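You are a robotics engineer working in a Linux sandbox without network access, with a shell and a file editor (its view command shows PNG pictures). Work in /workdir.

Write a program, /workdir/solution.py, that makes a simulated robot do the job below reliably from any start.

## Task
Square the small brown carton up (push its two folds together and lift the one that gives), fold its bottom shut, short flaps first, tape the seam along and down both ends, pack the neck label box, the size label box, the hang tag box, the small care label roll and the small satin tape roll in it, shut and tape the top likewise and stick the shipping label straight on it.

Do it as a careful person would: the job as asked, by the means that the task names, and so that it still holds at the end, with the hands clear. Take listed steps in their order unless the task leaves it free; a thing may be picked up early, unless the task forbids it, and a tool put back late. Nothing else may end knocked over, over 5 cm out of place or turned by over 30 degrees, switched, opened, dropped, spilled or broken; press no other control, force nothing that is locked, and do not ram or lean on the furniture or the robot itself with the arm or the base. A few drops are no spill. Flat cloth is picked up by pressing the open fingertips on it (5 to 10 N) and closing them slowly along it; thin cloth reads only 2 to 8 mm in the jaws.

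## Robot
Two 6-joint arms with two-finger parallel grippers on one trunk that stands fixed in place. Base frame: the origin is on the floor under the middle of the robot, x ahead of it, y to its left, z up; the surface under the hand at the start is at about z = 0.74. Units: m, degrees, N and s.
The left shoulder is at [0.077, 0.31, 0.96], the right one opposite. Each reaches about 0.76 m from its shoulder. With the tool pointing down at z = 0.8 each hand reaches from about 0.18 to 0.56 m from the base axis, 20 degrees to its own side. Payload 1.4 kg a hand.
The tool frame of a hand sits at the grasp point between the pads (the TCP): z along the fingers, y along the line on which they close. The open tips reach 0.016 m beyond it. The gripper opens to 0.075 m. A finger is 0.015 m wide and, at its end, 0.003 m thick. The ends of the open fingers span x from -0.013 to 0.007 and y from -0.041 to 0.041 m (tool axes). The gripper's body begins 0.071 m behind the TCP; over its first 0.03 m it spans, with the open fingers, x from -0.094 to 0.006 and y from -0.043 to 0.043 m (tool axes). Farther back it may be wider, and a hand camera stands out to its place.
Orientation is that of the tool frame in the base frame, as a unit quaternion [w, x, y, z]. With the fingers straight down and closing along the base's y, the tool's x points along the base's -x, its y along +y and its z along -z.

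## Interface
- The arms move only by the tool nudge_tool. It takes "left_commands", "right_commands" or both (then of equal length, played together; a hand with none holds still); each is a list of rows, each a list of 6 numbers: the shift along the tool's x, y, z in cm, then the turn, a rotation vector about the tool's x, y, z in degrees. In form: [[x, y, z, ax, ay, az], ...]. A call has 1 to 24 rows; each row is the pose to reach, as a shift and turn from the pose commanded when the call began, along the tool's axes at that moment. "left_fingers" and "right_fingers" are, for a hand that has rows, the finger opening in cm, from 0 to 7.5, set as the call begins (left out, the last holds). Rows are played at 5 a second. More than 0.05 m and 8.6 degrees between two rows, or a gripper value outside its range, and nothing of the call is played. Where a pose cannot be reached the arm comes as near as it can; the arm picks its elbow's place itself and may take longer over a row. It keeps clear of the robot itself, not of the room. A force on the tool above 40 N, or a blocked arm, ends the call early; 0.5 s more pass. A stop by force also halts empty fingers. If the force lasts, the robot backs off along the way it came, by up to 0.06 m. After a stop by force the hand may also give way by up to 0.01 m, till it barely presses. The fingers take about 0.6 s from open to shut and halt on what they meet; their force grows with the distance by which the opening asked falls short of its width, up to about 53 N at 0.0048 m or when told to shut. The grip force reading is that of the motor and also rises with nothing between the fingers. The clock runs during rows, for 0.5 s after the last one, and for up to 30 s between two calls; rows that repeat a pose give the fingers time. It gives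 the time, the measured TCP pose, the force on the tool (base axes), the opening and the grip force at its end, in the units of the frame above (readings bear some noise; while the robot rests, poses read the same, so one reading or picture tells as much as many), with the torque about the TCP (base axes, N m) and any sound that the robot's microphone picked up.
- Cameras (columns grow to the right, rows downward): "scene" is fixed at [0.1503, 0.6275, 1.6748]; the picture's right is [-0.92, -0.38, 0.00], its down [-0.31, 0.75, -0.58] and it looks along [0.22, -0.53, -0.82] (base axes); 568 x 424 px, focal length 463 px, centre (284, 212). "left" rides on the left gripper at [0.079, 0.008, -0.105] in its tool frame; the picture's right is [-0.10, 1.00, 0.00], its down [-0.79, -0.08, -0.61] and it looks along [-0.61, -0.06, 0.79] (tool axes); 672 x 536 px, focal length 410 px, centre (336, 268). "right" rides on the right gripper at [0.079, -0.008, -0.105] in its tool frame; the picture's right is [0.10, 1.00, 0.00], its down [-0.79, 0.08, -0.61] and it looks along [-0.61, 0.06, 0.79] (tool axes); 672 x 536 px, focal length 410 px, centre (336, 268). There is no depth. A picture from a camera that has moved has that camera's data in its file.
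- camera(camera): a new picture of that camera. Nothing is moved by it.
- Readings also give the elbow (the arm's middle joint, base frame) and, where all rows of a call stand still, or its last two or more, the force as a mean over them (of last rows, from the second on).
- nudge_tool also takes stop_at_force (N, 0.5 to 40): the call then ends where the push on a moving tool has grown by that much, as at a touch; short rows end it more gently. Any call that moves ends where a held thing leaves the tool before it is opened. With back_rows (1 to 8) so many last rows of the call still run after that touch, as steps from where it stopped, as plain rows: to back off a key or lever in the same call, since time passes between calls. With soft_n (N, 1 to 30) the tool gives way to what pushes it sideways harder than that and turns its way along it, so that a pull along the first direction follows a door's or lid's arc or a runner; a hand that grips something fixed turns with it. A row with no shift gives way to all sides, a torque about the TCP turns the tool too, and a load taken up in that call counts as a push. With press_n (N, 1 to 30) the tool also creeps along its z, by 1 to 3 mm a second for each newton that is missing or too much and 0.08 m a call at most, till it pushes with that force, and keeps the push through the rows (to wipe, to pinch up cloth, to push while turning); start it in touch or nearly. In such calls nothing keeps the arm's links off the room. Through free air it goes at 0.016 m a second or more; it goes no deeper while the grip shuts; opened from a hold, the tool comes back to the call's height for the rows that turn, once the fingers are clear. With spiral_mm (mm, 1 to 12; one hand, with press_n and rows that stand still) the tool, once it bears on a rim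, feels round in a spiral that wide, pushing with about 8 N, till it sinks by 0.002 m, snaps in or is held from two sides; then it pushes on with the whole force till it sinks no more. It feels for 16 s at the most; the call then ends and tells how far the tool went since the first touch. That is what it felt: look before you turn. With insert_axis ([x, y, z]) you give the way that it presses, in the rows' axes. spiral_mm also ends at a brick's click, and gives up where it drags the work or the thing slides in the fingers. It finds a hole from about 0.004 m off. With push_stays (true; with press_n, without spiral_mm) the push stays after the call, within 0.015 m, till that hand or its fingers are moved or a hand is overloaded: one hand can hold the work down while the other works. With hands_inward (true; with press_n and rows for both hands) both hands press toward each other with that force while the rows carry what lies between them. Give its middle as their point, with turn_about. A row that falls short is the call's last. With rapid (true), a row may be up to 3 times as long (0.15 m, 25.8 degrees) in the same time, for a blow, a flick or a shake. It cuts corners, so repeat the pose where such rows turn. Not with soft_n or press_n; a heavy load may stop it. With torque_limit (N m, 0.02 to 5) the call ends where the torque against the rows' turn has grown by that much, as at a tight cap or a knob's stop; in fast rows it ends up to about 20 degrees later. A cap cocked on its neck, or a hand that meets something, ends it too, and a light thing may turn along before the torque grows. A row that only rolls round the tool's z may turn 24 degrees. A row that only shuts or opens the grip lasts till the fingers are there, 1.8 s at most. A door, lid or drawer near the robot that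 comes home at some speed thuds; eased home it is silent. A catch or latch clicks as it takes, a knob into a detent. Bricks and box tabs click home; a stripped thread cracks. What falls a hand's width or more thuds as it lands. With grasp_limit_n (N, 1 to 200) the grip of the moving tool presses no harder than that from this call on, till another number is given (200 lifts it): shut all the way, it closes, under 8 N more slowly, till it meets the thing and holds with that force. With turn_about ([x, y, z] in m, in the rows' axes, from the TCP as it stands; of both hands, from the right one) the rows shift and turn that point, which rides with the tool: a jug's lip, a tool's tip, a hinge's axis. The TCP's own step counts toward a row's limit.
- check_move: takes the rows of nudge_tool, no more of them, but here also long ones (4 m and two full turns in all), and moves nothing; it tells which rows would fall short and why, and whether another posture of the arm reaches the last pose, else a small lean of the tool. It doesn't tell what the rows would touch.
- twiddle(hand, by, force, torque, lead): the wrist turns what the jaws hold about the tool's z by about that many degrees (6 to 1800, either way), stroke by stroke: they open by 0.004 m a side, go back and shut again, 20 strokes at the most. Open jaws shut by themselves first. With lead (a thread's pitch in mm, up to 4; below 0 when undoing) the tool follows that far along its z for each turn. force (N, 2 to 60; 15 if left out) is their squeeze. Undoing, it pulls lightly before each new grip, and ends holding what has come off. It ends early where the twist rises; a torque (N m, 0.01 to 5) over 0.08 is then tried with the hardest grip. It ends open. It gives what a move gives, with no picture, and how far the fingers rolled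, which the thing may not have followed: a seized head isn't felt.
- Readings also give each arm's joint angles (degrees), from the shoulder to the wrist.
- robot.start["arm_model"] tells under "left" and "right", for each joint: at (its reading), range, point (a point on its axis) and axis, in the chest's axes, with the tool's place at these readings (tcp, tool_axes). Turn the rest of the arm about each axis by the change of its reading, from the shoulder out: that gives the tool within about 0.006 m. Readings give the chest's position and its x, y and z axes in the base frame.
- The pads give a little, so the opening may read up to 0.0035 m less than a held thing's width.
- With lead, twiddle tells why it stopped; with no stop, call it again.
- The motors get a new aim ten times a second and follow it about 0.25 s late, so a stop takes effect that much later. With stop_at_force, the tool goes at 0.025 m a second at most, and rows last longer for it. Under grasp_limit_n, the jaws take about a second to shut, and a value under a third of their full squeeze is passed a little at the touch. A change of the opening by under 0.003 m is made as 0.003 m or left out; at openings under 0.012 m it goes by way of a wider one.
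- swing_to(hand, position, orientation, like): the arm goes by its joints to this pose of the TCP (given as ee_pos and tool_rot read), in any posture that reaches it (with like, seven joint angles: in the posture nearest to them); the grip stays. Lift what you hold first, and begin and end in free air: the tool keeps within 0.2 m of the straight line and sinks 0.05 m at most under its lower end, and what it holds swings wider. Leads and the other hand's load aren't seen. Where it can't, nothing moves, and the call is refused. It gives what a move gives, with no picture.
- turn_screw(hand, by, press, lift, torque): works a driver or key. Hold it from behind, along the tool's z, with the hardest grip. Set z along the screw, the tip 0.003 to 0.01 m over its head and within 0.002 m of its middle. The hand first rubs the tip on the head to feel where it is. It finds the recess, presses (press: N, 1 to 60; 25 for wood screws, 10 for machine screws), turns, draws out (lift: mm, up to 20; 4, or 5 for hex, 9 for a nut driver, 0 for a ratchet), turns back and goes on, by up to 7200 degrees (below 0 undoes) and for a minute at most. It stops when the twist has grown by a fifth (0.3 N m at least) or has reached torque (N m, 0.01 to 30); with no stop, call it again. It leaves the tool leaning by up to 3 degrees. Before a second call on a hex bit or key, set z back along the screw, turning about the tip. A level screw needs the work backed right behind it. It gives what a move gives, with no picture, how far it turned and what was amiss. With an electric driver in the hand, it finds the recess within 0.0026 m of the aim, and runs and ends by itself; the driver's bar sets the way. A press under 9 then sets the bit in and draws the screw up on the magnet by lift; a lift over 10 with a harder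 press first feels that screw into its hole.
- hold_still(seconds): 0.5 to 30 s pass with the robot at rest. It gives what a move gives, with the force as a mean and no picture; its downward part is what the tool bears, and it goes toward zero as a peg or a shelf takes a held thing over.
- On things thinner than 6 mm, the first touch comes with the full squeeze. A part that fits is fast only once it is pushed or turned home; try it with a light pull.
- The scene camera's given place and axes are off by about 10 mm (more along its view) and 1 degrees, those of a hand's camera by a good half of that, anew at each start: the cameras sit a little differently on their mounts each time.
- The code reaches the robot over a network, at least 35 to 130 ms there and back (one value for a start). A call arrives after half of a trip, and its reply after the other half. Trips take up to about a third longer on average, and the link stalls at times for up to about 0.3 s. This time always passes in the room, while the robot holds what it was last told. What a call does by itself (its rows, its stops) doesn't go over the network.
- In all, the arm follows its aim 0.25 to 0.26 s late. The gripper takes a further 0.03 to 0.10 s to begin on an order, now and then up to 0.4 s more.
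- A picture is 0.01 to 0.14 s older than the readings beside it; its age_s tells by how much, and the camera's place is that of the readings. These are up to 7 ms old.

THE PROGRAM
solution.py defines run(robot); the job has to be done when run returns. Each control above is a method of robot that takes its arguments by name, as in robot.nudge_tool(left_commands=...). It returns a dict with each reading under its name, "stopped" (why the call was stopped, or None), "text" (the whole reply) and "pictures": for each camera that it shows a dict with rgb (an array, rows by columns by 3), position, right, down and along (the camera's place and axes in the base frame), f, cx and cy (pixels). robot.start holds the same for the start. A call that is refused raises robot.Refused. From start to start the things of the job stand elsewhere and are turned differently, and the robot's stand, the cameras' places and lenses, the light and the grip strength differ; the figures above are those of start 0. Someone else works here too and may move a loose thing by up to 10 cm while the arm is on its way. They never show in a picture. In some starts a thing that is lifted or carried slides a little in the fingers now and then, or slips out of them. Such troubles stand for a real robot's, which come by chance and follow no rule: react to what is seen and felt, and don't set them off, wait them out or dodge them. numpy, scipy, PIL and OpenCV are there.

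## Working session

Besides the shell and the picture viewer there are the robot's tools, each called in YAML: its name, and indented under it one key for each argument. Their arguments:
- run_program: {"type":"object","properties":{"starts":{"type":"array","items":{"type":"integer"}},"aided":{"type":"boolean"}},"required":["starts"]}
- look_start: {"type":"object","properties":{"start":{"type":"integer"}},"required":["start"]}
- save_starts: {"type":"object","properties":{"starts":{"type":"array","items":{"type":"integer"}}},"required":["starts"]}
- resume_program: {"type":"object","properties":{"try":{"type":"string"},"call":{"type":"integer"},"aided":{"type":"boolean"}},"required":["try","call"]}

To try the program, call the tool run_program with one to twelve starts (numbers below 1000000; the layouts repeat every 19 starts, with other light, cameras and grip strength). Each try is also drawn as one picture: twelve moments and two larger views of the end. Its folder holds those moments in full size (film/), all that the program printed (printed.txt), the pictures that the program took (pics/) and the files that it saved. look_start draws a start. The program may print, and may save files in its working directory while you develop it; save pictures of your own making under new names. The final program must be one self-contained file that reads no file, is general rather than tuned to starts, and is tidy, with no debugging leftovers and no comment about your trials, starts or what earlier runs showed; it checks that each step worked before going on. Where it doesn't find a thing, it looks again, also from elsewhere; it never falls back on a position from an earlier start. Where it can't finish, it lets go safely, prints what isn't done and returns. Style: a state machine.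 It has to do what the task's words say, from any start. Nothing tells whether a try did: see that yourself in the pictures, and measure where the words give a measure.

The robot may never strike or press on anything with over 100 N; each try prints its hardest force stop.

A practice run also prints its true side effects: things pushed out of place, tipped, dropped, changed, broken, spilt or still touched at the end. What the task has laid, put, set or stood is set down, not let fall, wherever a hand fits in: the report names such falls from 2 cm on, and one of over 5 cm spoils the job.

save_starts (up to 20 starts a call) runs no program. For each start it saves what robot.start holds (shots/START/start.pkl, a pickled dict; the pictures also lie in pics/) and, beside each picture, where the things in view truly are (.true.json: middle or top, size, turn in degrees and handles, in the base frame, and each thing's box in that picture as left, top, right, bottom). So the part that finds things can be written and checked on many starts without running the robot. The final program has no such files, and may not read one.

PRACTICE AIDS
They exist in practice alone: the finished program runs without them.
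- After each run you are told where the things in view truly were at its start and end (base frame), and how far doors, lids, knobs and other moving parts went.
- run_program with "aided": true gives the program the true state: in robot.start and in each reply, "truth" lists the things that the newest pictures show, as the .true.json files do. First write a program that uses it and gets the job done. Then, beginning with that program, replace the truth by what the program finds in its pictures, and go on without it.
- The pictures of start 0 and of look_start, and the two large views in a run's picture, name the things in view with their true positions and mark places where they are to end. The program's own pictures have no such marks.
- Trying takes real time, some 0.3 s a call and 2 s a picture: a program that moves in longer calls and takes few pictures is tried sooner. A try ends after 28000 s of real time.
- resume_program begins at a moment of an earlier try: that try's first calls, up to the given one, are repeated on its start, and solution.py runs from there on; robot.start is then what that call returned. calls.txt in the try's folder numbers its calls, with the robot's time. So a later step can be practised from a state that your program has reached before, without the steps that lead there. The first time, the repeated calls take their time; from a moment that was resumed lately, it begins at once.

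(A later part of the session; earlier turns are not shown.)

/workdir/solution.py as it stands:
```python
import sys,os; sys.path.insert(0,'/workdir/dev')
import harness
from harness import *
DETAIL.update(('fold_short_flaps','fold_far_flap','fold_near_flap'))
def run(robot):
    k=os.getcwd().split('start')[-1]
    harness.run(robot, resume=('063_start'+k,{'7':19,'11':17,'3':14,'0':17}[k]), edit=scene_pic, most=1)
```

```bash
cd /workdir; cat src/k_job.py
```

```text
# ------------------------------------------------------------------------------------------------ the job

def require(condition, trouble):
    if not condition:
        raise Setback(trouble)


def near(thing, other, distance, angle):
    return math.dist(thing.place[:2], other.place[:2]) < distance and abs(wrap(thing.yaw - other.yaw)) < angle


class Job:
    """The state machine. A state is a method that does one step and returns the next state."""
    SETBACKS, VISITS = 4, 30
    STEPS = ('carton squared up', 'bottom shut and taped', 'goods packed', 'top shut and taped', 'label stuck on',
             'tape gun put back')

    def __init__(self, robot):
        self.rig, self.scene = Rig(robot), Scene()
        self.eyes, self.layout = Eyes(self.rig, self.scene), None
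        self.arms = self.left, self.right = self.rig.arms
        self.state, self.done = self.survey, set()
        self.setbacks, self.visits = collections.Counter(), collections.Counter()
        self.unpacked, self.gun_home, self.taken_at = [good.name for good in GOODS], None, {}

    def run(self):
        while self.state:
            self.step()
        missing = [step for step in self.STEPS if step not in self.done]
        print('Not done: ' + '; '.join(missing) if missing else 'The job is done.')

    def step(self):
        name = self.state.__name__
        key = name, len(self.done), len(self.unpacked)
        self.visits[key] += 1
        try:
            require(self.visits[key] <= self.VISITS, 'no headway')
            self.state = self.state()
        except Setback as setback:
            print(f'{name}: {setback}')
            self.setbacks[key] += 1
            self.let_go()
            self.state = self.after_setback(name) if self.setbacks[key] <= self.SETBACKS else self.after_failure(name)

    def after_setback(self, name):
        """Most states look first and can simply be tried again; the others go by way of one that does."""
        detours = {'square_up': self.review_tube, 'stand_up': self.review_tube,
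                   'fold_short_flaps': self.review_flaps, 'fold_far_flap': self.review_flaps,
                   'fold_near_flap': self.review_flaps, 'tape': self.review_flaps}
        return detours.get(name, self.state)

    def after_failure(self, name):
        if name == 'withdraw':
            return None
        return self.return_gun if self.gun_home and name != 'return_gun' else self.withdraw

    @property
    def carton(self):
        return self.scene['carton']

    @property
    def station(self):
        return self.layout.bottom if self.carton.stance == 'inverted' else self.layout.top

    # Moves that several states use.

    def play(self, *motions, **options):
        self.rig.play(*motions, **options)

    def move(self, goals, grip=None, past=()):
        self.rig.travel(goals, self.scene.boxes(*past), grip)

    def lift(self, *arms, height=0.04):
        """Takes the push off and draws the hands up, and back if they cannot go straight up."""
        def way_out(arm):
            T = arm.goal
            ends = [shifted(raised(T, height * up), -T[:3, 2] * height * (1 - up)) for up in (1, 0.5, 0)]
            return next((end for end in ends if arm.room(end) > 2), ends[-1])

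        self.play(*(arm.to(way_out(arm), push=[ZERO]) for arm in arms))

    def check_lag(self, arm, limit, trouble):
        require(np.linalg.norm(arm.lag) < limit, trouble)

    def take(self, arm, T, width, held, load=None, limit=200):
        """Goes down from the hover, grips, lifts and makes sure that the thing has come along."""
        self.play(arm.to(raised(T, 0.025), T))
        self.play(arm.stay(5, grip=0.0), grasp_limit_n=limit)
        require(abs(arm.width - width) < 0.007, 'the fingers did not close on the thing')
        arm.held, arm.load, self.taken_at[arm] = held, load, T
        self.play(arm.to(raised(T, 0.05)))
        require(abs(arm.width - width) < 0.007, 'the thing slipped out')

    def release(self, arm, opening):
        arm.load = None
        self.play(arm.stay(1))
        self.play(arm.stay(3, grip=min(opening, OPEN)), grasp_limit_n=200)
        arm.held = None

    def put(self, arm, T, past=()):
        """Sets what the hand holds down on the table."""
        width = arm.width
        self.move({arm: raised(T, 0.05)}, past=past)
        require(abs(arm.width - width) < 0.007, 'the thing slipped out')
        self.play(arm.to(raised(T, 0.002), step=0.012))
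        self.release(arm, width + 0.024)
        self.lift(arm, height=0.055)

    def let_go(self):
        for arm in self.arms:
            with contextlib.suppress(Setback):
                if arm.held is not None and arm.width > 0.01:
                    self.put(arm, self.taken_at[arm])
            arm.held = arm.load = None
        with contextlib.suppress(Setback):
            self.play(*(arm.stay(3, [ZERO], min(OPEN, arm.width + 0.015)) for arm in self.arms), grasp_limit_n=200)
        for arm in self.arms:
            with contextlib.suppress(Setback):
                for _ in range(4):
                    self.lift(arm)
                    if box_gaps(*arm.balls(arm.aim), self.scene.boxes() or FIXTURES).min() > 0.005:
                        break

    def pick(self, grasp):
        arm, good = grasp.arm, grasp.good
        other = self.rig.other(arm)
        self.move({arm: raised(grasp.pose(grasp.aligned(good)), HOVER), other: other.rest}, grasp.opening)
        good = grasp.aligned(self.eyes.glance(good, arm))
        T = grasp.pose(good)
        self.take(arm, T, good.size[1], good.balls(T), limit=15)
        return good

    def relocate(self, grasp, place):
        good = self.pick(grasp)
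        self.put(grasp.arm, grasp.pose(place), [good])
        self.eyes.glance(self.scene.note(place), grasp.arm)

    # The states.

    def survey(self):
        for arm in self.arms:
            self.rig.synchronise(arm, 0.005)
        table = self.eyes.survey()
        self.layout = Layout(self.rig, self.scene, table)
        return self.clear_space

    def clear_space(self):
        """Moves the goods out of the room that the carton and the hands need."""
        packing = replace(self.layout.spit, stance='upright')
        stowage = Stowage(self.layout, self.unpacked, packing, self.layout.keep_out(self.carton))
        for good in stowage.misplaced():
            if relocation := stowage.relocation(good):
                self.relocate(*relocation)
                return self.clear_space
            print(f'there is no better place for the {good.name} yet')
        return self.drag_blank

    def drag_blank(self):
        """Slides the flat carton to its station under the fingertips of both hands."""
        blank = self.eyes.look(self.carton, self.arms)
        if near(blank, self.layout.blank, 0.018, 6):
            return self.square_up
        route = [blank, *self.layout.route(blank)]
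        ways = {arm: self.layout.dragging(arm, route) for arm in self.arms}
        self.move({arm: raised(way[0], 0.04) for arm, way in ways.items()}, 0.0)
        self.play(*(arm.to(way[0]) for arm, way in ways.items()))
        self.play(*(arm.stay(2, -4 * EZ) for arm in self.arms))
        strides = {arm: np.diff(np.array(way)[:, :3, 3], axis=0) for arm, way in ways.items()}
        self.scene.note(route[-1])
        self.play(*(arm.along(way[1:], [2.8 * d / max(np.linalg.norm(d), 0.004) - 4 * EZ for d in strides[arm]])
                    for arm, way in ways.items()))
        self.lift(*self.arms)
        return self.drag_blank

    def square_up(self):
        """Pushes the two folds together and lifts the right one, well past square since the card springs back."""
        tube, left, right = self.carton, self.left, self.right
        inward = {arm: tube.toward(-EY * arm.side) for arm in self.arms}
        guides = {left: fence_pose, right: arc_pose}
        beside = {arm: shifted(guides[arm](tube, 2), -0.011 * inward[arm] - 0.001 * EZ) for arm in self.arms}
        self.move({arm: raised(T, 0.04) for arm, T in beside.items()}, 0.0)
        self.play(*(arm.to(T, step=0.012) for arm, T in beside.items()))
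        self.play(*(arm.stay(2, -3.5 * EZ) for arm in self.arms))
        floor = {arm: np.clip(arm.lag[2], -0.004, 0.004) for arm in self.arms}

        def guided(arm, wall):
            return raised(guides[arm](tube, wall), floor[arm])

        def squeeze(arm, wall):
            return inward[arm] * np.interp(wall, (8, 14, 25, 50, 100), (25, 20, 8, 3, 2)) - EZ * (arm is left)

        self.play(*(arm.to(guided(arm, tube.wall), step=0.004, push=[2 * inward[arm]]) for arm in self.arms))
        self.play(*(arm.stay(8, squeeze(arm, tube.wall)) for arm in self.arms))
        stages = [tube.wall] + [wall for wall in (8, 14, 25, 50, OVERBEND) if wall > tube.wall + 1]
        for start, end in zip(stages, stages[1:]):
            walls = steps(start, end, 1.5 if end < 15 else 3)
            self.play(*(arm.along([guided(arm, wall) for wall in walls], [squeeze(arm, wall) for wall in walls])
                        for arm in self.arms))
            require(right.lag @ inward[right] < 0.03, 'the fingertips slid off the fold')
        self.scene.note(replace(tube, wall=SPRUNG))
        self.rig.wait(1)
        self.play(right.along([guided(right, wall) for wall in steps(OVERBEND, 40, 4)], ZERO))
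        self.play(*(arm.to(shifted(arm.goal, 0.04 * EZ - 0.05 * inward[arm]), push=[ZERO]) for arm in self.arms))
        return self.review_tube

    def review_tube(self):
        """Sees how far the tube has got: still flat, open, or standing."""
        stood = stood_up(self.layout.blank)
        lying = self.carton if self.carton.stance == 'lying' else replace(self.layout.blank, wall=SPRUNG)
        tube = self.eyes.look(self.carton, self.arms, [stood, replace(lying, wall=8.0), lying], wall=12)
        if tube.stance != 'lying':
            return self.bring_to_station
        if tube.wall > 38:
            return self.stand_up
        if tube.wall < 6:
            self.scene.note(replace(tube, wall=2.0))
            return self.drag_blank
        return self.square_up

    def stand_up(self):
        """Pinches the upper bottom flap and swings the tube up to stand on its top flaps."""
        right, stood = self.right, stood_up(self.layout.blank)
        entry, swing = self.layout.righting(self.carton, stood)
        self.move({self.left: self.left.rest, right: entry[0]}, 0.06)
        self.play(right.to(*entry[1:], step=0.02))
        self.play(right.along(padded(line(entry[-1], swing[0], 0.012), 6), grip=0.0))
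        require(right.width > 0.001, 'the fingers missed the flap')
        self.scene.note(stood)
        self.play(right.to(*swing[1:-1], step=0.018))
        self.play(right.to(swing[-1], step=0.01))
        self.play(right.stay(3, grip=0.04))
        self.play(right.to(shifted(swing[-1], EZ * 0.01 - swing[-1][:3, 2] * 0.04)))
        return self.review_tube

    def bring_to_station(self):
        """Carries the carton by its short flaps to where it is shut, and sets its corners square."""
        carton, station = self.carton, self.station
        if near(carton, station, 0.02, 6) and abs(carton.wall - 90) < 6:
            self.done.add('carton squared up')
            return self.park_gun
        lift, pull = (0.012, 2 * EZ) if carton.stance == 'upright' else (0.006, ZERO)
        self.move({arm: pinch_pose(arm, carton, HOVER) for arm in self.arms}, 0.04)
        self.play(*(arm.to(pinch_pose(arm, carton)) for arm in self.arms))
        self.play(*(arm.stay(4, grip=0.0) for arm in self.arms))
        require(min(arm.width for arm in self.arms) > 0.001, 'the fingers missed a flap')
        self.play(*(arm.to(pinch_pose(arm, carton, lift), step=0.006, push=pull) for arm in self.arms))
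        stops = [replace(station, wall=91.0)]
        if carton.wall < 80:
            stops.insert(0, sheared(stood_up(self.layout.blank)))
        for stop in stops:
            route = passing(self.carton, stop)
            self.scene.note(stop)
            self.play(*(arm.along([pinch_pose(arm, each, lift) for each in route]) for arm in self.arms))
            if stop is not stops[-1]:
                self.rig.wait(7)
        self.play(*(arm.to(pinch_pose(arm, self.carton), step=0.006, push=ZERO) for arm in self.arms))
        self.play(*(arm.stay(3, grip=0.04) for arm in self.arms))
        self.lift(*self.arms, height=HOVER)
        return self.review_station

    def review_station(self):
        self.eyes.look(self.carton, self.arms, wall=5)
        return self.bring_to_station

    def swing_gun(self, place):
        """Turns the gun on the table by its handle."""
        right = self.right
        gun = self.eyes.look(self.scene['tape gun'], [right])
        self.gun_home = self.gun_home or gun
        if near(gun, place, 0.02, 8):
            return True
        self.move({right: raised(gun.frame @ TURNING_GRIP, 0.06)}, 0.05)
        start, end = gun.frame @ TURNING_GRIP, place.frame @ TURNING_GRIP
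        self.play(right.to(start))
        self.play(right.stay(4, grip=0.0))
        require(abs(right.width - HANDLE) < 0.005, 'the fingers missed the handle')
        self.scene.note(place)
        self.play(right.to(raised(start, 0.02), raised(end, 0.02), end, step=0.012))
        self.play(right.stay(3, grip=0.05))
        self.lift(right, height=0.06)
        return False

    def park_gun(self):
        return self.fold_short_flaps if self.swing_gun(self.layout.parked) else self.park_gun

    def begin_fold(self, arm, fold):
        """Brings the slant of the fingers up to a flap from its outside; gives the flap's angle."""
        angle = min(getattr(self.carton, fold.flap), 40)
        T = fold.pose(self.carton, angle)
        outside = shifted(T, self.carton.toward(FLAPS[fold.flap] * 0.016))
        self.move({arm: raised(outside, 0.018)}, 0.0)
        self.play(arm.to(outside, T, step=0.009, push=[ZERO]))
        return angle

    def press(self, arm, fold, *angles):
        for start, end in zip(angles, angles[1:]):
            if end > start:
                self.play(fold.press(arm, self.carton, start, end))
                require(abs(arm.lag[2]) < 0.02, f'the {fold.flap} flap did not fold')

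    def fold_short_flaps(self):
        """Creases the right flap well past shut, then folds the left one and holds both down with one hand."""
        left, right = self.left, self.right
        self.move({left: left.rest})
        carton, past_shut = self.carton, 112 if self.carton.stance == 'inverted' else 105
        self.press(right, RIGHT_FOLD, self.begin_fold(right, RIGHT_FOLD), 60, past_shut)
        self.rig.wait(3)
        self.play(right.along([RIGHT_FOLD.pose(carton, angle) for angle in steps(past_shut, 40, 12)], [ZERO]))
        carton = self.eyes.look(replace(carton, right=64.0), [left], wall=3, right=8, far=5, near=3)
        require(carton.right > 50, 'the right flap sprang back')
        self.press(right, LEFT_FOLD, self.begin_fold(right, LEFT_FOLD), 60, 98)
        self.play(right.to(BRIDGE.pose(carton, 100), step=0.01, push=BRIDGE.push(carton, 100)))
        self.scene.note(replace(carton, right=92.0, left=92.0))
        return self.fold_far_flap

    def fold_far_flap(self):
        """Folds the far flap over the short ones; the right hand leaves them and pins it."""
        left, right, carton = self.left, self.right, self.carton
        start = self.begin_fold(left, FAR_FOLD)
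        self.press(left, FAR_FOLD, start, max(start, 25), 50)
        if right.push.any():
            T = raised(right.goal, 0.06)
            self.play(right.to(T, shifted(T, carton.toward((-0.02, -0.04, 0.05))), step=0.02, push=[ZERO]))
        self.press(left, FAR_FOLD, 50, 70, 93)
        self.scene.note(replace(carton, far=90.0, right=90.0, left=90.0))
        self.move({right: raised(pin_pose(carton), 0.025)}, 0.0)
        self.play(right.to(pin_pose(carton), step=0.008))
        self.play(right.stay(2, -8 * EZ))
        self.lift(left)
        return self.fold_near_flap

    def fold_near_flap(self):
        """Folds the near flap and keeps both shut with the left hand, across the seam."""
        left, right = self.left, self.right
        carton = self.eyes.look(self.carton, [left], far=8)
        require(carton.far > 75, 'the far flap sprang up')
        self.press(left, NEAR_FOLD, self.begin_fold(left, NEAR_FOLD), 46, 90)
        self.play(left.stay(3, -13 * EZ), right.to(raised(right.goal, 0.04), push=[ZERO]))
        carton = self.eyes.look(carton.shut(), [right], near=8, far=8)
        require(min(carton.near, carton.far) > 76, 'the long flaps sprang up')
        self.scene.note(carton.shut())
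        return self.tape

    def review_flaps(self):
        """Sees which flaps are still open after a setback."""
        carton = self.carton
        states = [replace(carton, near=near_angle, far=far_angle, right=short, left=short)
                  for near_angle, far_angle, short in ((0, 0, 0), (0, 0, 60), (0, 45, 85), (45, 45, 85), (90, 90, 90))]
        carton = self.eyes.look(carton, self.arms, states, near=12, far=12)
        if min(carton.near, carton.far) > 76:
            self.scene.note(carton.shut())
            return self.check_tape
        return self.fold_far_flap if carton.far > 25 else self.fold_short_flaps

    def tape(self):
        """Rolls one strip up the right end, along the seam and down the left end."""
        left, right, carton = self.left, self.right, self.carton
        gun = self.eyes.look(self.scene['tape gun'], [right])
        T = gun.frame @ TAPING_GRIP
        self.move({right: raised(T, 0.06)}, 0.05)
        self.take(right, T, HANDLE, GUN_BALLS, GUN_LOAD)
        self.move({right: taping_pose(carton, *TAPE_RISE[0, :3])}, past=[gun])
        if not left.push.any():
            self.pin(self.layout.anchor(carton), [gun])
        self.rig.sounds.clear()
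        for part in (TAPE_RISE[:4], TAPE_RISE[3:6], TAPE_RISE[5:]):
            self.play(rolling(right, carton, part, 0.012))
        self.lift(left, height=0.02)
        self.pin(self.layout.anchor(carton), [gun])
        for part in (TAPE_FALL[:4], TAPE_FALL[3:8], TAPE_FALL[7:], TAPE_CUT):
            self.play(rolling(right, carton, part, 0.007))
        self.lift(left, height=0.02)
        self.move({left: left.rest}, past=[gun])
        self.put(right, T, [gun])
        return self.check_tape

    def pin(self, T, past):
        self.move({self.left: raised(T, 0.02)}, 0.0, past)
        self.play(self.left.to(T, step=0.008))
        self.play(self.left.stay(2, -13 * EZ))

    def check_tape(self):
        carton = self.eyes.look(self.carton, self.arms, near=8, far=8)
        if min(carton.near, carton.far) < 76:
            return self.review_flaps
        carton = self.scene.note(carton.shut())
        for arm in self.arms:
            end = arm.side * (LENGTH / 2 + CARD)
            seam = lattice([block((-0.012, min(0, end), LID), (0.012, max(0, end), LID), carton.frame)], 0.008)
            tail = lattice([block((-0.012, end, LID - 0.028), (0.012, end, LID - 0.004), carton.frame)], 0.008)
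            for points, normal in ((seam, EZ), (tail, carton.toward(EY * arm.side))):
                self.eyes.share(points, normal, Colour.TAPE, arm)
        self.done.add('bottom shut and taped' if carton.stance == 'inverted' else 'top shut and taped')
        return self.turn_over if carton.stance == 'inverted' else self.stick_label

    def slide(self, station):
        """Slides and turns the shut carton between both hands."""
        carton = self.carton
        force = 2.5 if carton.stance == 'inverted' else 4.0
        route = passing(carton, station, turn=4.5)

        def squeeze(arm, each):
            return each.toward(unit(EX - EY)) * force * arm.side

        self.move({arm: cage_pose(arm, carton, 0.015, 0.04) for arm in self.arms}, 0.05)
        self.play(*(arm.to(cage_pose(arm, carton, 0.015), cage_pose(arm, carton), step=0.012) for arm in self.arms))
        self.play(*(arm.stay(2, squeeze(arm, carton)) for arm in self.arms))
        self.scene.note(station)
        self.play(*(arm.along([cage_pose(arm, each) for each in route], [squeeze(arm, each) for each in route])
                    for arm in self.arms))
        self.play(*(arm.to(cage_pose(arm, station, 0.015), cage_pose(arm, station, 0.015, 0.04), push=[ZERO])
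                    for arm in self.arms))
        return self.eyes.look(station, self.arms)

    def turn_over(self):
        """Lifts the carton between both hands, rolls it half a turn and sets it on its taped bottom."""
        carton = self.carton
        if not near(carton, self.layout.spit, 0.02, 8):
            self.slide(self.layout.spit.shut())
            return self.turn_over

        def through(stages, **options):
            self.play(*(arm.along([spit_pose(arm, carton, *stage) for stage in stages], **options) for arm in self.arms))

        self.move({arm: spit_pose(arm, carton, SPIT_GRIP, 0, 0.02) for arm in self.arms}, 0.0)
        through([(SPIT_GRIP, 0, out) for out in steps(0.02, 0, 0.007)])
        self.play(*(arm.stay(3, carton.toward(-13 * EY * arm.side)) for arm in self.arms))
        through([(height, 0) for height in steps(SPIT_GRIP, SPIT_CLEAR, 0.012)])
        self.scene.note(replace(carton.opened(), stance='upright'))
        through([(SPIT_CLEAR, roll) for roll in steps(0, SPIT_ROLL, 6.9)])
        through([(height, SPIT_ROLL) for height in steps(SPIT_CLEAR, SPIT_DOWN, 0.01)])
        through([(SPIT_DOWN + 0.005, SPIT_ROLL - 5, out) for out in steps(0, 0.025, 0.01)], push=[ZERO])
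        return self.review_turn

    def review_turn(self):
        carton = self.eyes.look(self.carton, self.arms, [replace(self.carton.shut(), stance='inverted')])
        return self.pack if carton.stance == 'upright' else self.turn_over

    def pack(self):
        """Packs the next good; one that stands awkwardly is first put down somewhere handier."""
        if not self.unpacked:
            self.done.add('goods packed')
            return self.review_station
        left, carton, good = self.left, self.carton, self.scene[self.unpacked[0]]
        stowage = Stowage(self.layout, self.unpacked, carton)
        grade, grasp = stowage.fetching(good, self.scene.boxes(good))
        if grade != stowage.DIRECT:
            relocation = stowage.relocation(good)
            require(relocation, f'the {good.name} is out of reach')
            self.relocate(*relocation)
            return self.pack
        good = self.pick(grasp)
        berthed = BERTHS[good.name].holding(good, carton)
        T, opening = grasp.pose(berthed), good.size[1] + 0.012
        way = threaded(left, shifted(T, carton.toward((0, 0.006, 0.006))), opening, left.held, carton)
        self.move({left: way[-1]}, past=[good])
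        require(abs(left.width - good.size[1]) < 0.007, 'the thing slipped out')
        self.play(left.along(way[::-1] + [raised(T, 0.003), T]))
        self.check_lag(left, 0.02, f'the {good.name} did not go in')
        self.release(left, opening)
        del self.scene[self.unpacked.pop(0)]
        self.play(left.along(way))
        self.rig.photograph(left)
        return self.pack

    def stick_label(self):
        """Peels the label off its feeder, lays its free end on the far flap, lets go and presses it down."""
        left, right, carton = self.left, self.right, self.carton
        self.move({left: left.rest})
        label = self.eyes.look(self.scene['shipping label'], [right])
        slant = self.layout.label_slant(label, carton)
        before, pinch, *way_off = peeling_poses(label, slant)
        self.move({right: before}, 0.03)
        self.play(right.to(pinch, step=0.01))
        self.play(right.stay(4, grip=0.0))
        self.play(right.to(*way_off, step=0.01))
        self.move({right: laying_pose(carton, slant, 0.04), left: raised(dab_pose(carton, 0.06), 0.06)}, 0.0, [label])
        self.play(right.to(laying_pose(carton, slant, -0.008), step=0.01))
        self.dab(0.035)
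        self.play(right.stay(3, grip=0.015))
        T = shifted(laying_pose(carton, slant, 0), carton.toward((-0.012, -0.035, 0)))
        self.play(right.to(T, shifted(T, carton.toward((-0.045, -0.035, 0.04))), step=0.01))
        self.scene.note(Label(*carton.at(LABEL_ACROSS, 0, 0)[:2], carton.yaw + 90, TABLE + 2 * LID))
        self.move({right: right.rest})
        for along, across in ((0, 0), (-0.036, 0.018), (-0.036, -0.018), (0.036, -0.018), (0.036, 0.018)):
            self.dab(along, across)
        self.lift(left)
        return self.check_label

    def dab(self, along, across=0.0):
        T = dab_pose(self.carton, along, across)
        self.play(self.left.to(raised(self.left.goal, 0.012), raised(T, 0.012), T, push=[ZERO]))
        self.play(self.left.stay(2, -5 * EZ))

    def check_label(self):
        meant = self.scene['shipping label']
        label = self.eyes.look(meant, [self.left])
        require(near(label, meant, 0.03, 10), 'the label is not where it should be')
        self.done.add('label stuck on')
        return self.return_gun

    def return_gun(self):
        if not self.swing_gun(self.gun_home):
            return self.return_gun
        self.done.add('tape gun put back')
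        return self.withdraw

    def withdraw(self):
        self.move({arm: arm.rest for arm in self.arms})


def run(robot):
    Job(robot).run()
```

```bash
cd /workdir
cat src/e_models.py src/f_vision.py
```

```text
# ------------------------------------------------------------------------------------ the things of the job

class Colour(enum.IntFlag):
    FLOOR, TABLE, CARD, TAPE, RED, PINK, GREEN, YELLOW, BLUE, WHITE, DARK = (1 << k for k in range(11))


@dataclass(frozen=True)
class Thing:
    """Something on the table: solids are its shape, marks the part of that in its colour, boxes what arms avoid."""
    x: float
    y: float
    yaw: float
    other_colours, period = Colour.WHITE, 180

    @property
    def frame(self):
        return pose(rot_z(self.yaw), (self.x, self.y, TABLE))

    @property
    def place(self):
        return vec(self.x, self.y, self.yaw)

    def placed(self, place):
        return replace(self, x=float(place[0]), y=float(place[1]), yaw=float(place[2]))

    def at(self, *point):
        return apply(self.frame, vec(*point))

    def over(self, *point):
        """A point in level axes that start on the table under the thing."""
        return vec(self.x, self.y, TABLE) + rot_z(self.yaw) @ point

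    def toward(self, direction):
        return rot_z(self.yaw) @ direction

    def solids(self):
        return [corners(box) for box in self.boxes()]

    def marks(self):
        return self.solids()

    def points(self):
        return np.vstack(self.marks())


LENGTH, WIDTH, CARD, FLAP = 0.22, 0.15, 0.0035, 0.0765
LONG_HINGE, SHORT_HINGE, LID = 0.0505, 0.0465, 0.0523
FLAPS = {'near': -EX, 'right': -EY, 'far': EX, 'left': EY}


@dataclass(frozen=True)
class Carton(Thing):
    """A tube of four walls with a flap at either end of each.

    Its frame sits in the middle of the tube: y along the seam to the left, z toward the end that is being
    worked on. The stance is 'lying' (on a long wall, whose middle is x and y), 'inverted' (on its open top
    flaps) or 'upright'. wall is the angle at the corners of the tube; a flap is at 90 when it is shut.
    """
    stance: str = 'lying'
    wall: float = 2.0
    near: float = 0.0
    right: float = 0.0
    far: float = 0.0
    left: float = 0.0
    name, colour = 'carton', Colour.CARD | Colour.TAPE

    @property
    def across(self):
        return vec(sin(self.wall), -cos(self.wall), 0) * WIDTH

    def frame(self):
        if self.stance == 'lying':
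            R = rot_z(self.yaw) @ np.column_stack([EZ, EY, -EX])
            return pose(R, vec(self.x, self.y, TABLE + CARD) + R @ self.across / 2)
        height = LID if self.stance == 'upright' else LONG_HINGE + FLAP
        return pose(rot_z(self.yaw), (self.x, self.y, TABLE + height))

    def shut(self):
        return replace(self, **dict.fromkeys(FLAPS, 90.0))

    def opened(self):
        return replace(self, **dict.fromkeys(FLAPS, 0.0))

    def panels(self):
        """Middles, axes and half sizes of the four walls, the four upper and the four lower flaps."""
        along = np.array([-EY, unit(self.across), EY, -unit(self.across)])
        out = np.cross(along, EZ)
        middle = np.array([-self.across, -EY * LENGTH, self.across, EY * LENGTH]) / 2
        half, hinge = vec(LENGTH, WIDTH, LENGTH, WIDTH) / 2, vec(LONG_HINGE, SHORT_HINGE, LONG_HINGE, SHORT_HINGE)
        ones = np.ones(4)
        parts = [(middle + out * CARD / 2, np.tile(EZ, (4, 1)), out, half, hinge)]
        lower = 90.0 * ones if self.stance == 'upright' else 0 * ones
        for up, angles in ((EZ, vec(self.near, self.right, self.far, self.left)), (-EZ, lower)):
            c, s = cos(angles)[:, None], sin(angles)[:, None]
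            way, face = up * c - out * s, out * c + up * s
            parts.append((middle + out * CARD / 2 + np.outer(hinge, up) + way * FLAP / 2, way, face,
                          half - 0.00275, ones * FLAP / 2))
        centres, ways, faces, lengths, heights = (np.concatenate(column) for column in zip(*parts))
        R = self.frame[:3, :3] @ np.stack([np.cross(ways, faces), ways, faces], 2)
        return apply(self.frame, centres), R, np.column_stack([lengths, heights, np.full(12, CARD / 2)])

    def solids(self):
        centres, R, halves = self.panels()
        return list(centres[:, None] + (SIGNS * halves[:, None]) @ R.transpose(0, 2, 1))

    def boxes(self):
        return [(pose(R, centre), half) for centre, R, half in zip(*self.panels())]


@dataclass(frozen=True)
class Good(Thing):
    """A box or a roll to be packed; base is the height of its underside."""
    name: str = ''
    size: tuple = ()
    colour: Colour = Colour.WHITE
    round: bool = False
    base: float = TABLE

    @property
    def frame(self):
        return pose(rot_z(self.yaw), (self.x, self.y, self.base))

    def boxes(self):
        length, width, height = self.size
        return [block((-length / 2, -width / 2, 0), (length / 2, width / 2, height), self.frame)]

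    def solids(self):
        if self.round:
            return [apply(self.frame, cylinder(0, 0, self.size[0] / 2, 0, self.size[2]))]
        return super().solids()

    def balls(self, tool):
        """Balls that cover it, in the frame of a tool that holds it."""
        points = apply(inverse(tool), lattice([(T, half - 0.012) for T, half in self.boxes()], 0.04))
        return np.c_[points, np.full(len(points), 0.014)]


class PrintedRoll(Good):
    """A roll whose own colour is too like the table's; it is known by the mouth of its card core."""

    def marks(self):
        return [apply(self.frame, cylinder(0, 0, 0.0222, self.size[2], self.size[2]))]


GOODS = (Good(0, 0, 0, 'neck label box', (0.09, 0.05, 0.034), Colour.GREEN),
         Good(0, 0, 0, 'size label box', (0.075, 0.045, 0.03), Colour.YELLOW),
         Good(0, 0, 0, 'hang tag box', (0.095, 0.052, 0.036), Colour.BLUE),
         PrintedRoll(0, 0, 0, 'care label roll', (0.055, 0.055, 0.032), Colour.CARD, True),
         Good(0, 0, 0, 'satin tape roll', (0.055, 0.055, 0.032), Colour.PINK, True))


@dataclass(frozen=True)
class Gun(Thing):
    """The tape gun, lying on its side; its frame is in its middle, with x from the handle to the roller."""
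    name, colour, other_colours, period = 'tape gun', Colour.RED | Colour.PINK, Colour.TAPE | Colour.CARD, 360

    @property
    def frame(self):
        return pose(rot_z(self.yaw), (self.x, self.y, TABLE + 0.029))

    def marks(self):
        return [corners(block((-0.1535, -0.0295, -0.018), (-0.023, -0.0085, 0.018), self.frame)),
                apply(self.frame, cylinder(0.038, 0.008, 0.037, 0.025, 0.025))]

    def boxes(self):
        return [block(low, high, self.frame) for low, high in (
            ((-0.154, -0.03, -0.029), (-0.01, -0.008, 0.018)), ((-0.017, -0.047, -0.029), (0.093, 0.063, 0.029)),
            ((0.06, -0.063, -0.029), (0.154, 0.0, 0.027)))]


@dataclass(frozen=True)
class Label(Thing):
    """The shipping label; x runs from the end that overhangs the feeder to the end that lies on it."""
    z: float = TABLE + 0.075
    name, colour = 'shipping label', Colour.WHITE

    @property
    def frame(self):
        return pose(rot_z(self.yaw), (self.x, self.y, self.z))

    def boxes(self):
        return [block((-0.0513, -0.033, 0), (0.0513, 0.033, 0), self.frame)]


@dataclass(frozen=True)
class Feeder(Thing):
    """What the label lies on; it has the label's place."""
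    name, colour = 'label feeder', Colour.DARK

    def boxes(self):
        return [block((-0.027, -0.06, 0), (0.093, 0.06, 0.075), self.frame)]


@dataclass(frozen=True)
class Board(Thing):
    """The instruction board, which leans back along x from the middle of its foot."""
    name, colour, other_colours, period = 'board', Colour.WHITE, ~Colour.WHITE, 360

    def marks(self):
        return [corners(self.slab(0.003))]

    def boxes(self):
        return [self.slab(0.15)]

    def slab(self, thickness):
        return block((0, -0.213, 0), (thickness, 0.213, 0.341), self.frame @ pose(rot(EY, 29.7), ZERO))


class Scene(dict):
    """The things on the table by name, as they were last seen or left."""

    def note(self, thing):
        self[thing.name] = thing
        return thing

    def others(self, *things):
        return [other for other in self.values() if all(other.name != thing.name for thing in things)]

    def boxes(self, *without):
        return [box for other in self.others(*without) for box in other.boxes()]


# ------------------------------------------------------------------------------------------------ pictures

COLUMNS, ROWS, BODY_ROW = 672, 536, 390
FINGER = np.array([(x, y, z) for z, back, thick in ((17, -3, 3), (-20, -37, 12), (-50, -90, 28), (-66, -96, 28))
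                   for x in (back, 6) for y in (0, thick)]) / 1000


def classify(rgb):
    """Colour flags for each pixel, from its tint and brightness against those of the blue table."""
    red, green, blue = np.log(cv2.GaussianBlur(rgb, (0, 0), 1.0).astype(np.float32) + 8).transpose(2, 0, 1)
    warm, leafy, light = red - blue + 0.3, green - (red + blue) / 2, (red + green + blue) / 3 - 4.9
    table = (np.abs(warm + 0.09) < 0.21) & (np.abs(leafy) < 0.1) & (light > -0.5)
    if table.mean() > 0.04:
        warm, leafy, light = (a - np.clip(np.median(a[table]), -most, most)
                              for a, most in ((warm, 0.05), (leafy, 0.03), (light, 0.3)))
    grey, yellow = np.abs(leafy) < 0.08, (warm > 0.7) & (leafy > 0.3 * warm - 0.13)
    masks = {Colour.FLOOR: (leafy > 0.11) & (warm > leafy - 0.3) & (warm < 0.45),
             Colour.TABLE: grey & (warm > -0.28) & (warm < 0.19) & (light > -0.62),
             Colour.CARD: (warm > 0.44) & (warm < 0.92) & (leafy > -0.08) & (leafy < 0.16),
             Colour.TAPE: (warm >= 0.92) & (leafy > -0.2) & ~yellow,
             Colour.RED: (warm > 0.8) & (leafy <= -0.2),
             Colour.PINK: (warm > 0.15) & (warm <= 0.8) & (leafy < -0.14),
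             Colour.GREEN: (leafy > 0.3) & (warm < leafy - 0.3),
             Colour.YELLOW: yellow & (leafy > 0.16),
             Colour.BLUE: (warm < -0.36) & (leafy < -0.04),
             Colour.WHITE: grey & (warm >= 0.19) & (warm <= 0.44) & (light > -0.2),
             Colour.DARK: grey & (warm > -0.2) & (warm <= 0.44) & (light <= -0.62)}
    return sum(mask * np.uint16(colour) for colour, mask in masks.items())


def disc(radius):
    return cv2.getStructuringElement(cv2.MORPH_ELLIPSE, (2 * radius + 1,) * 2)


def camera_pose(picture):
    return pose(axes(vec(*picture['along']), vec(*picture['right'])), picture['position'])


def project(camera, focal, points):
    """Pixels of points; the camera may be a stack of poses."""
    local = (points - camera[..., None, :3, 3]) @ camera[..., :3, :3]
    return local[..., :2] / np.maximum(local[..., 2:], 0.02) * focal + (COLUMNS / 2, ROWS / 2)


def silhouette(outlines, scale=1.0):
    """The mask that the hulls of some sets of pixels cover."""
    mask = np.zeros((round(ROWS * scale), round(COLUMNS * scale)), np.uint8)
    for pixels in outlines:
        points = np.clip((pixels + 0.5) * scale - 0.5, -4000, 4000) * 16
        cv2.fillConvexPoly(mask, cv2.convexHull(points.astype(np.int32)), 1, shift=4)
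    return mask


def lookup(image, pixels):
    """The image at the given pixels, and zero outside it."""
    columns, rows = np.rint(pixels[..., 0]).astype(int), np.rint(pixels[..., 1]).astype(int)
    inside = (columns >= 0) & (columns < COLUMNS) & (rows >= 0) & (rows < ROWS)
    return image[rows * inside, columns * inside] * inside


def hand_mask(arm, width):
    """The pixels that the hand's own fingers and body may cover."""
    fingers = [project(arm.lens @ arm.mount, arm.focal, (FINGER + EY * width / 2) * (1, side, 1)) for side in (1, -1)]
    mask = cv2.dilate(silhouette(fingers), disc(10 if arm.calibrated else 22))
    mask[BODY_ROW:] = 1
    return mask


class View:
    """A picture from a hand camera, with the postures of both arms when it was taken."""

    def __init__(self, picture, arm, other):
        self.arm, self.q, self.width = arm, arm.q, arm.width
        self.other = other.balls(other.q)
        self.rgb, self.focal = np.ascontiguousarray(picture['rgb']), picture['f']
        self.lens = inverse(arm.nominal(arm.q)) @ camera_pose(picture)
        self.flags = classify(self.rgb)
        self.place()

    def place(self):
        """Sets the camera's pose by the arm's calibration, and which pixels are clear of both arms."""
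        self.camera = self.arm.tool(self.q) @ self.lens @ self.arm.mount
        centres, radii = self.other[0][0], self.other[1]
        ahead = unit(centres - self.camera[:3, 3]) @ self.camera[:3, 2] > 0.45
        balls = centres[ahead, None] + (radii[ahead, None, None] + 0.01) * SPHERE
        self.clear = (hand_mask(self.arm, self.width) | silhouette(self.pixels(balls))) == 0

    def pixels(self, points):
        return project(self.camera, self.focal, points)

    def ground(self, pixels, height):
        """Where the rays through pixels meet a level plane."""
        pixels = np.asarray(pixels, float)
        rays = np.concatenate([(pixels - (COLUMNS / 2, ROWS / 2)) / self.focal, np.ones_like(pixels[..., :1])], -1)
        rays = rays @ self.camera[:3, :3].T
        return self.camera[:3, 3] + rays * (height - self.camera[2, 3]) / np.minimum(rays[..., 2:], -0.05)

    def has(self, colour):
        return ((self.flags & int(colour)) > 0) & self.clear

    def cover(self, solids, margin=0):
        mask = silhouette([self.pixels(solid) for solid in solids])
        return (cv2.dilate(mask, disc(margin)) if margin else mask) > 0

    def shows(self, points):
        return lookup(self.clear, self.pixels(points)).mean()

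    def blobs(self, mask, height):
        """The middle of each patch of a mask, as if it lay at that height, and its size in pixels."""
        mask = cv2.morphologyEx(mask.astype(np.uint8), cv2.MORPH_OPEN, disc(1))
        _, _, stats, middles = cv2.connectedComponentsWithStats(mask)
        for size, middle in zip(stats[1:, 4], middles[1:]):
            point = self.ground(middle, height)
            if size > 40 and -0.15 < point[0] < 1.0 and abs(point[1]) < 0.8:
                yield point, size


def viewpoints(arm, points, distances, elevations, boxes, other):
    """Many postures from which the arm's camera looks at the points, and the share of them that each shows."""
    others, other_radii = other
    random, count = np.random.default_rng(2), 15000
    target = (points.min(0) + points.max(0)) / 2
    bearing, elevation = random.uniform(0, 360, count), random.uniform(*elevations, count)
    sight = np.column_stack([cos(bearing) * cos(elevation), sin(bearing) * cos(elevation), -sin(elevation)])
    side = unit(np.cross(sight, random.normal(size=(count, 3))))
    aimed = np.stack([side, np.cross(sight, side), sight], 2)
    cameras = np.tile(np.eye(4), (count, 1, 1))
    cameras[:, :3, :3] = aimed @ turned(np.outer(random.uniform(-23, -8, count), EX))
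    cameras[:, :3, 3] = target - sight * random.uniform(*distances, count)[:, None]
    Q, room = arm.postures(cameras @ inverse(arm.lens @ arm.mount))
    usual = (room > 5) & (np.abs(Q[:, 0] - 15) < 60) & (Q[:, 1] > -30)
    Q, cameras = Q[usual][:500], cameras[usual][:500]
    centres, radii = arm.balls(Q, OPEN)
    free = (box_gaps(centres, radii, FIXTURES + boxes).min(1) > 0.03) & (ball_gaps(centres, radii, *other) > 0.04)
    Q, cameras = Q[free], cameras[free]
    shown = lookup(hand_mask(arm, OPEN) == 0, project(cameras, arm.focal, points))
    rays = points - cameras[:, None, :3, 3]
    for centre, radius in zip(others[0, ::3], other_radii[::3]):
        offsets = centre - cameras[:, None, :3, 3]
        t = np.clip((offsets * rays).sum(-1) / (rays ** 2).sum(-1), 0, 1)
        shown &= np.linalg.norm(offsets - t[..., None] * rays, axis=-1) > radius + 0.012
    return Q, cameras, shown.mean(1)
```

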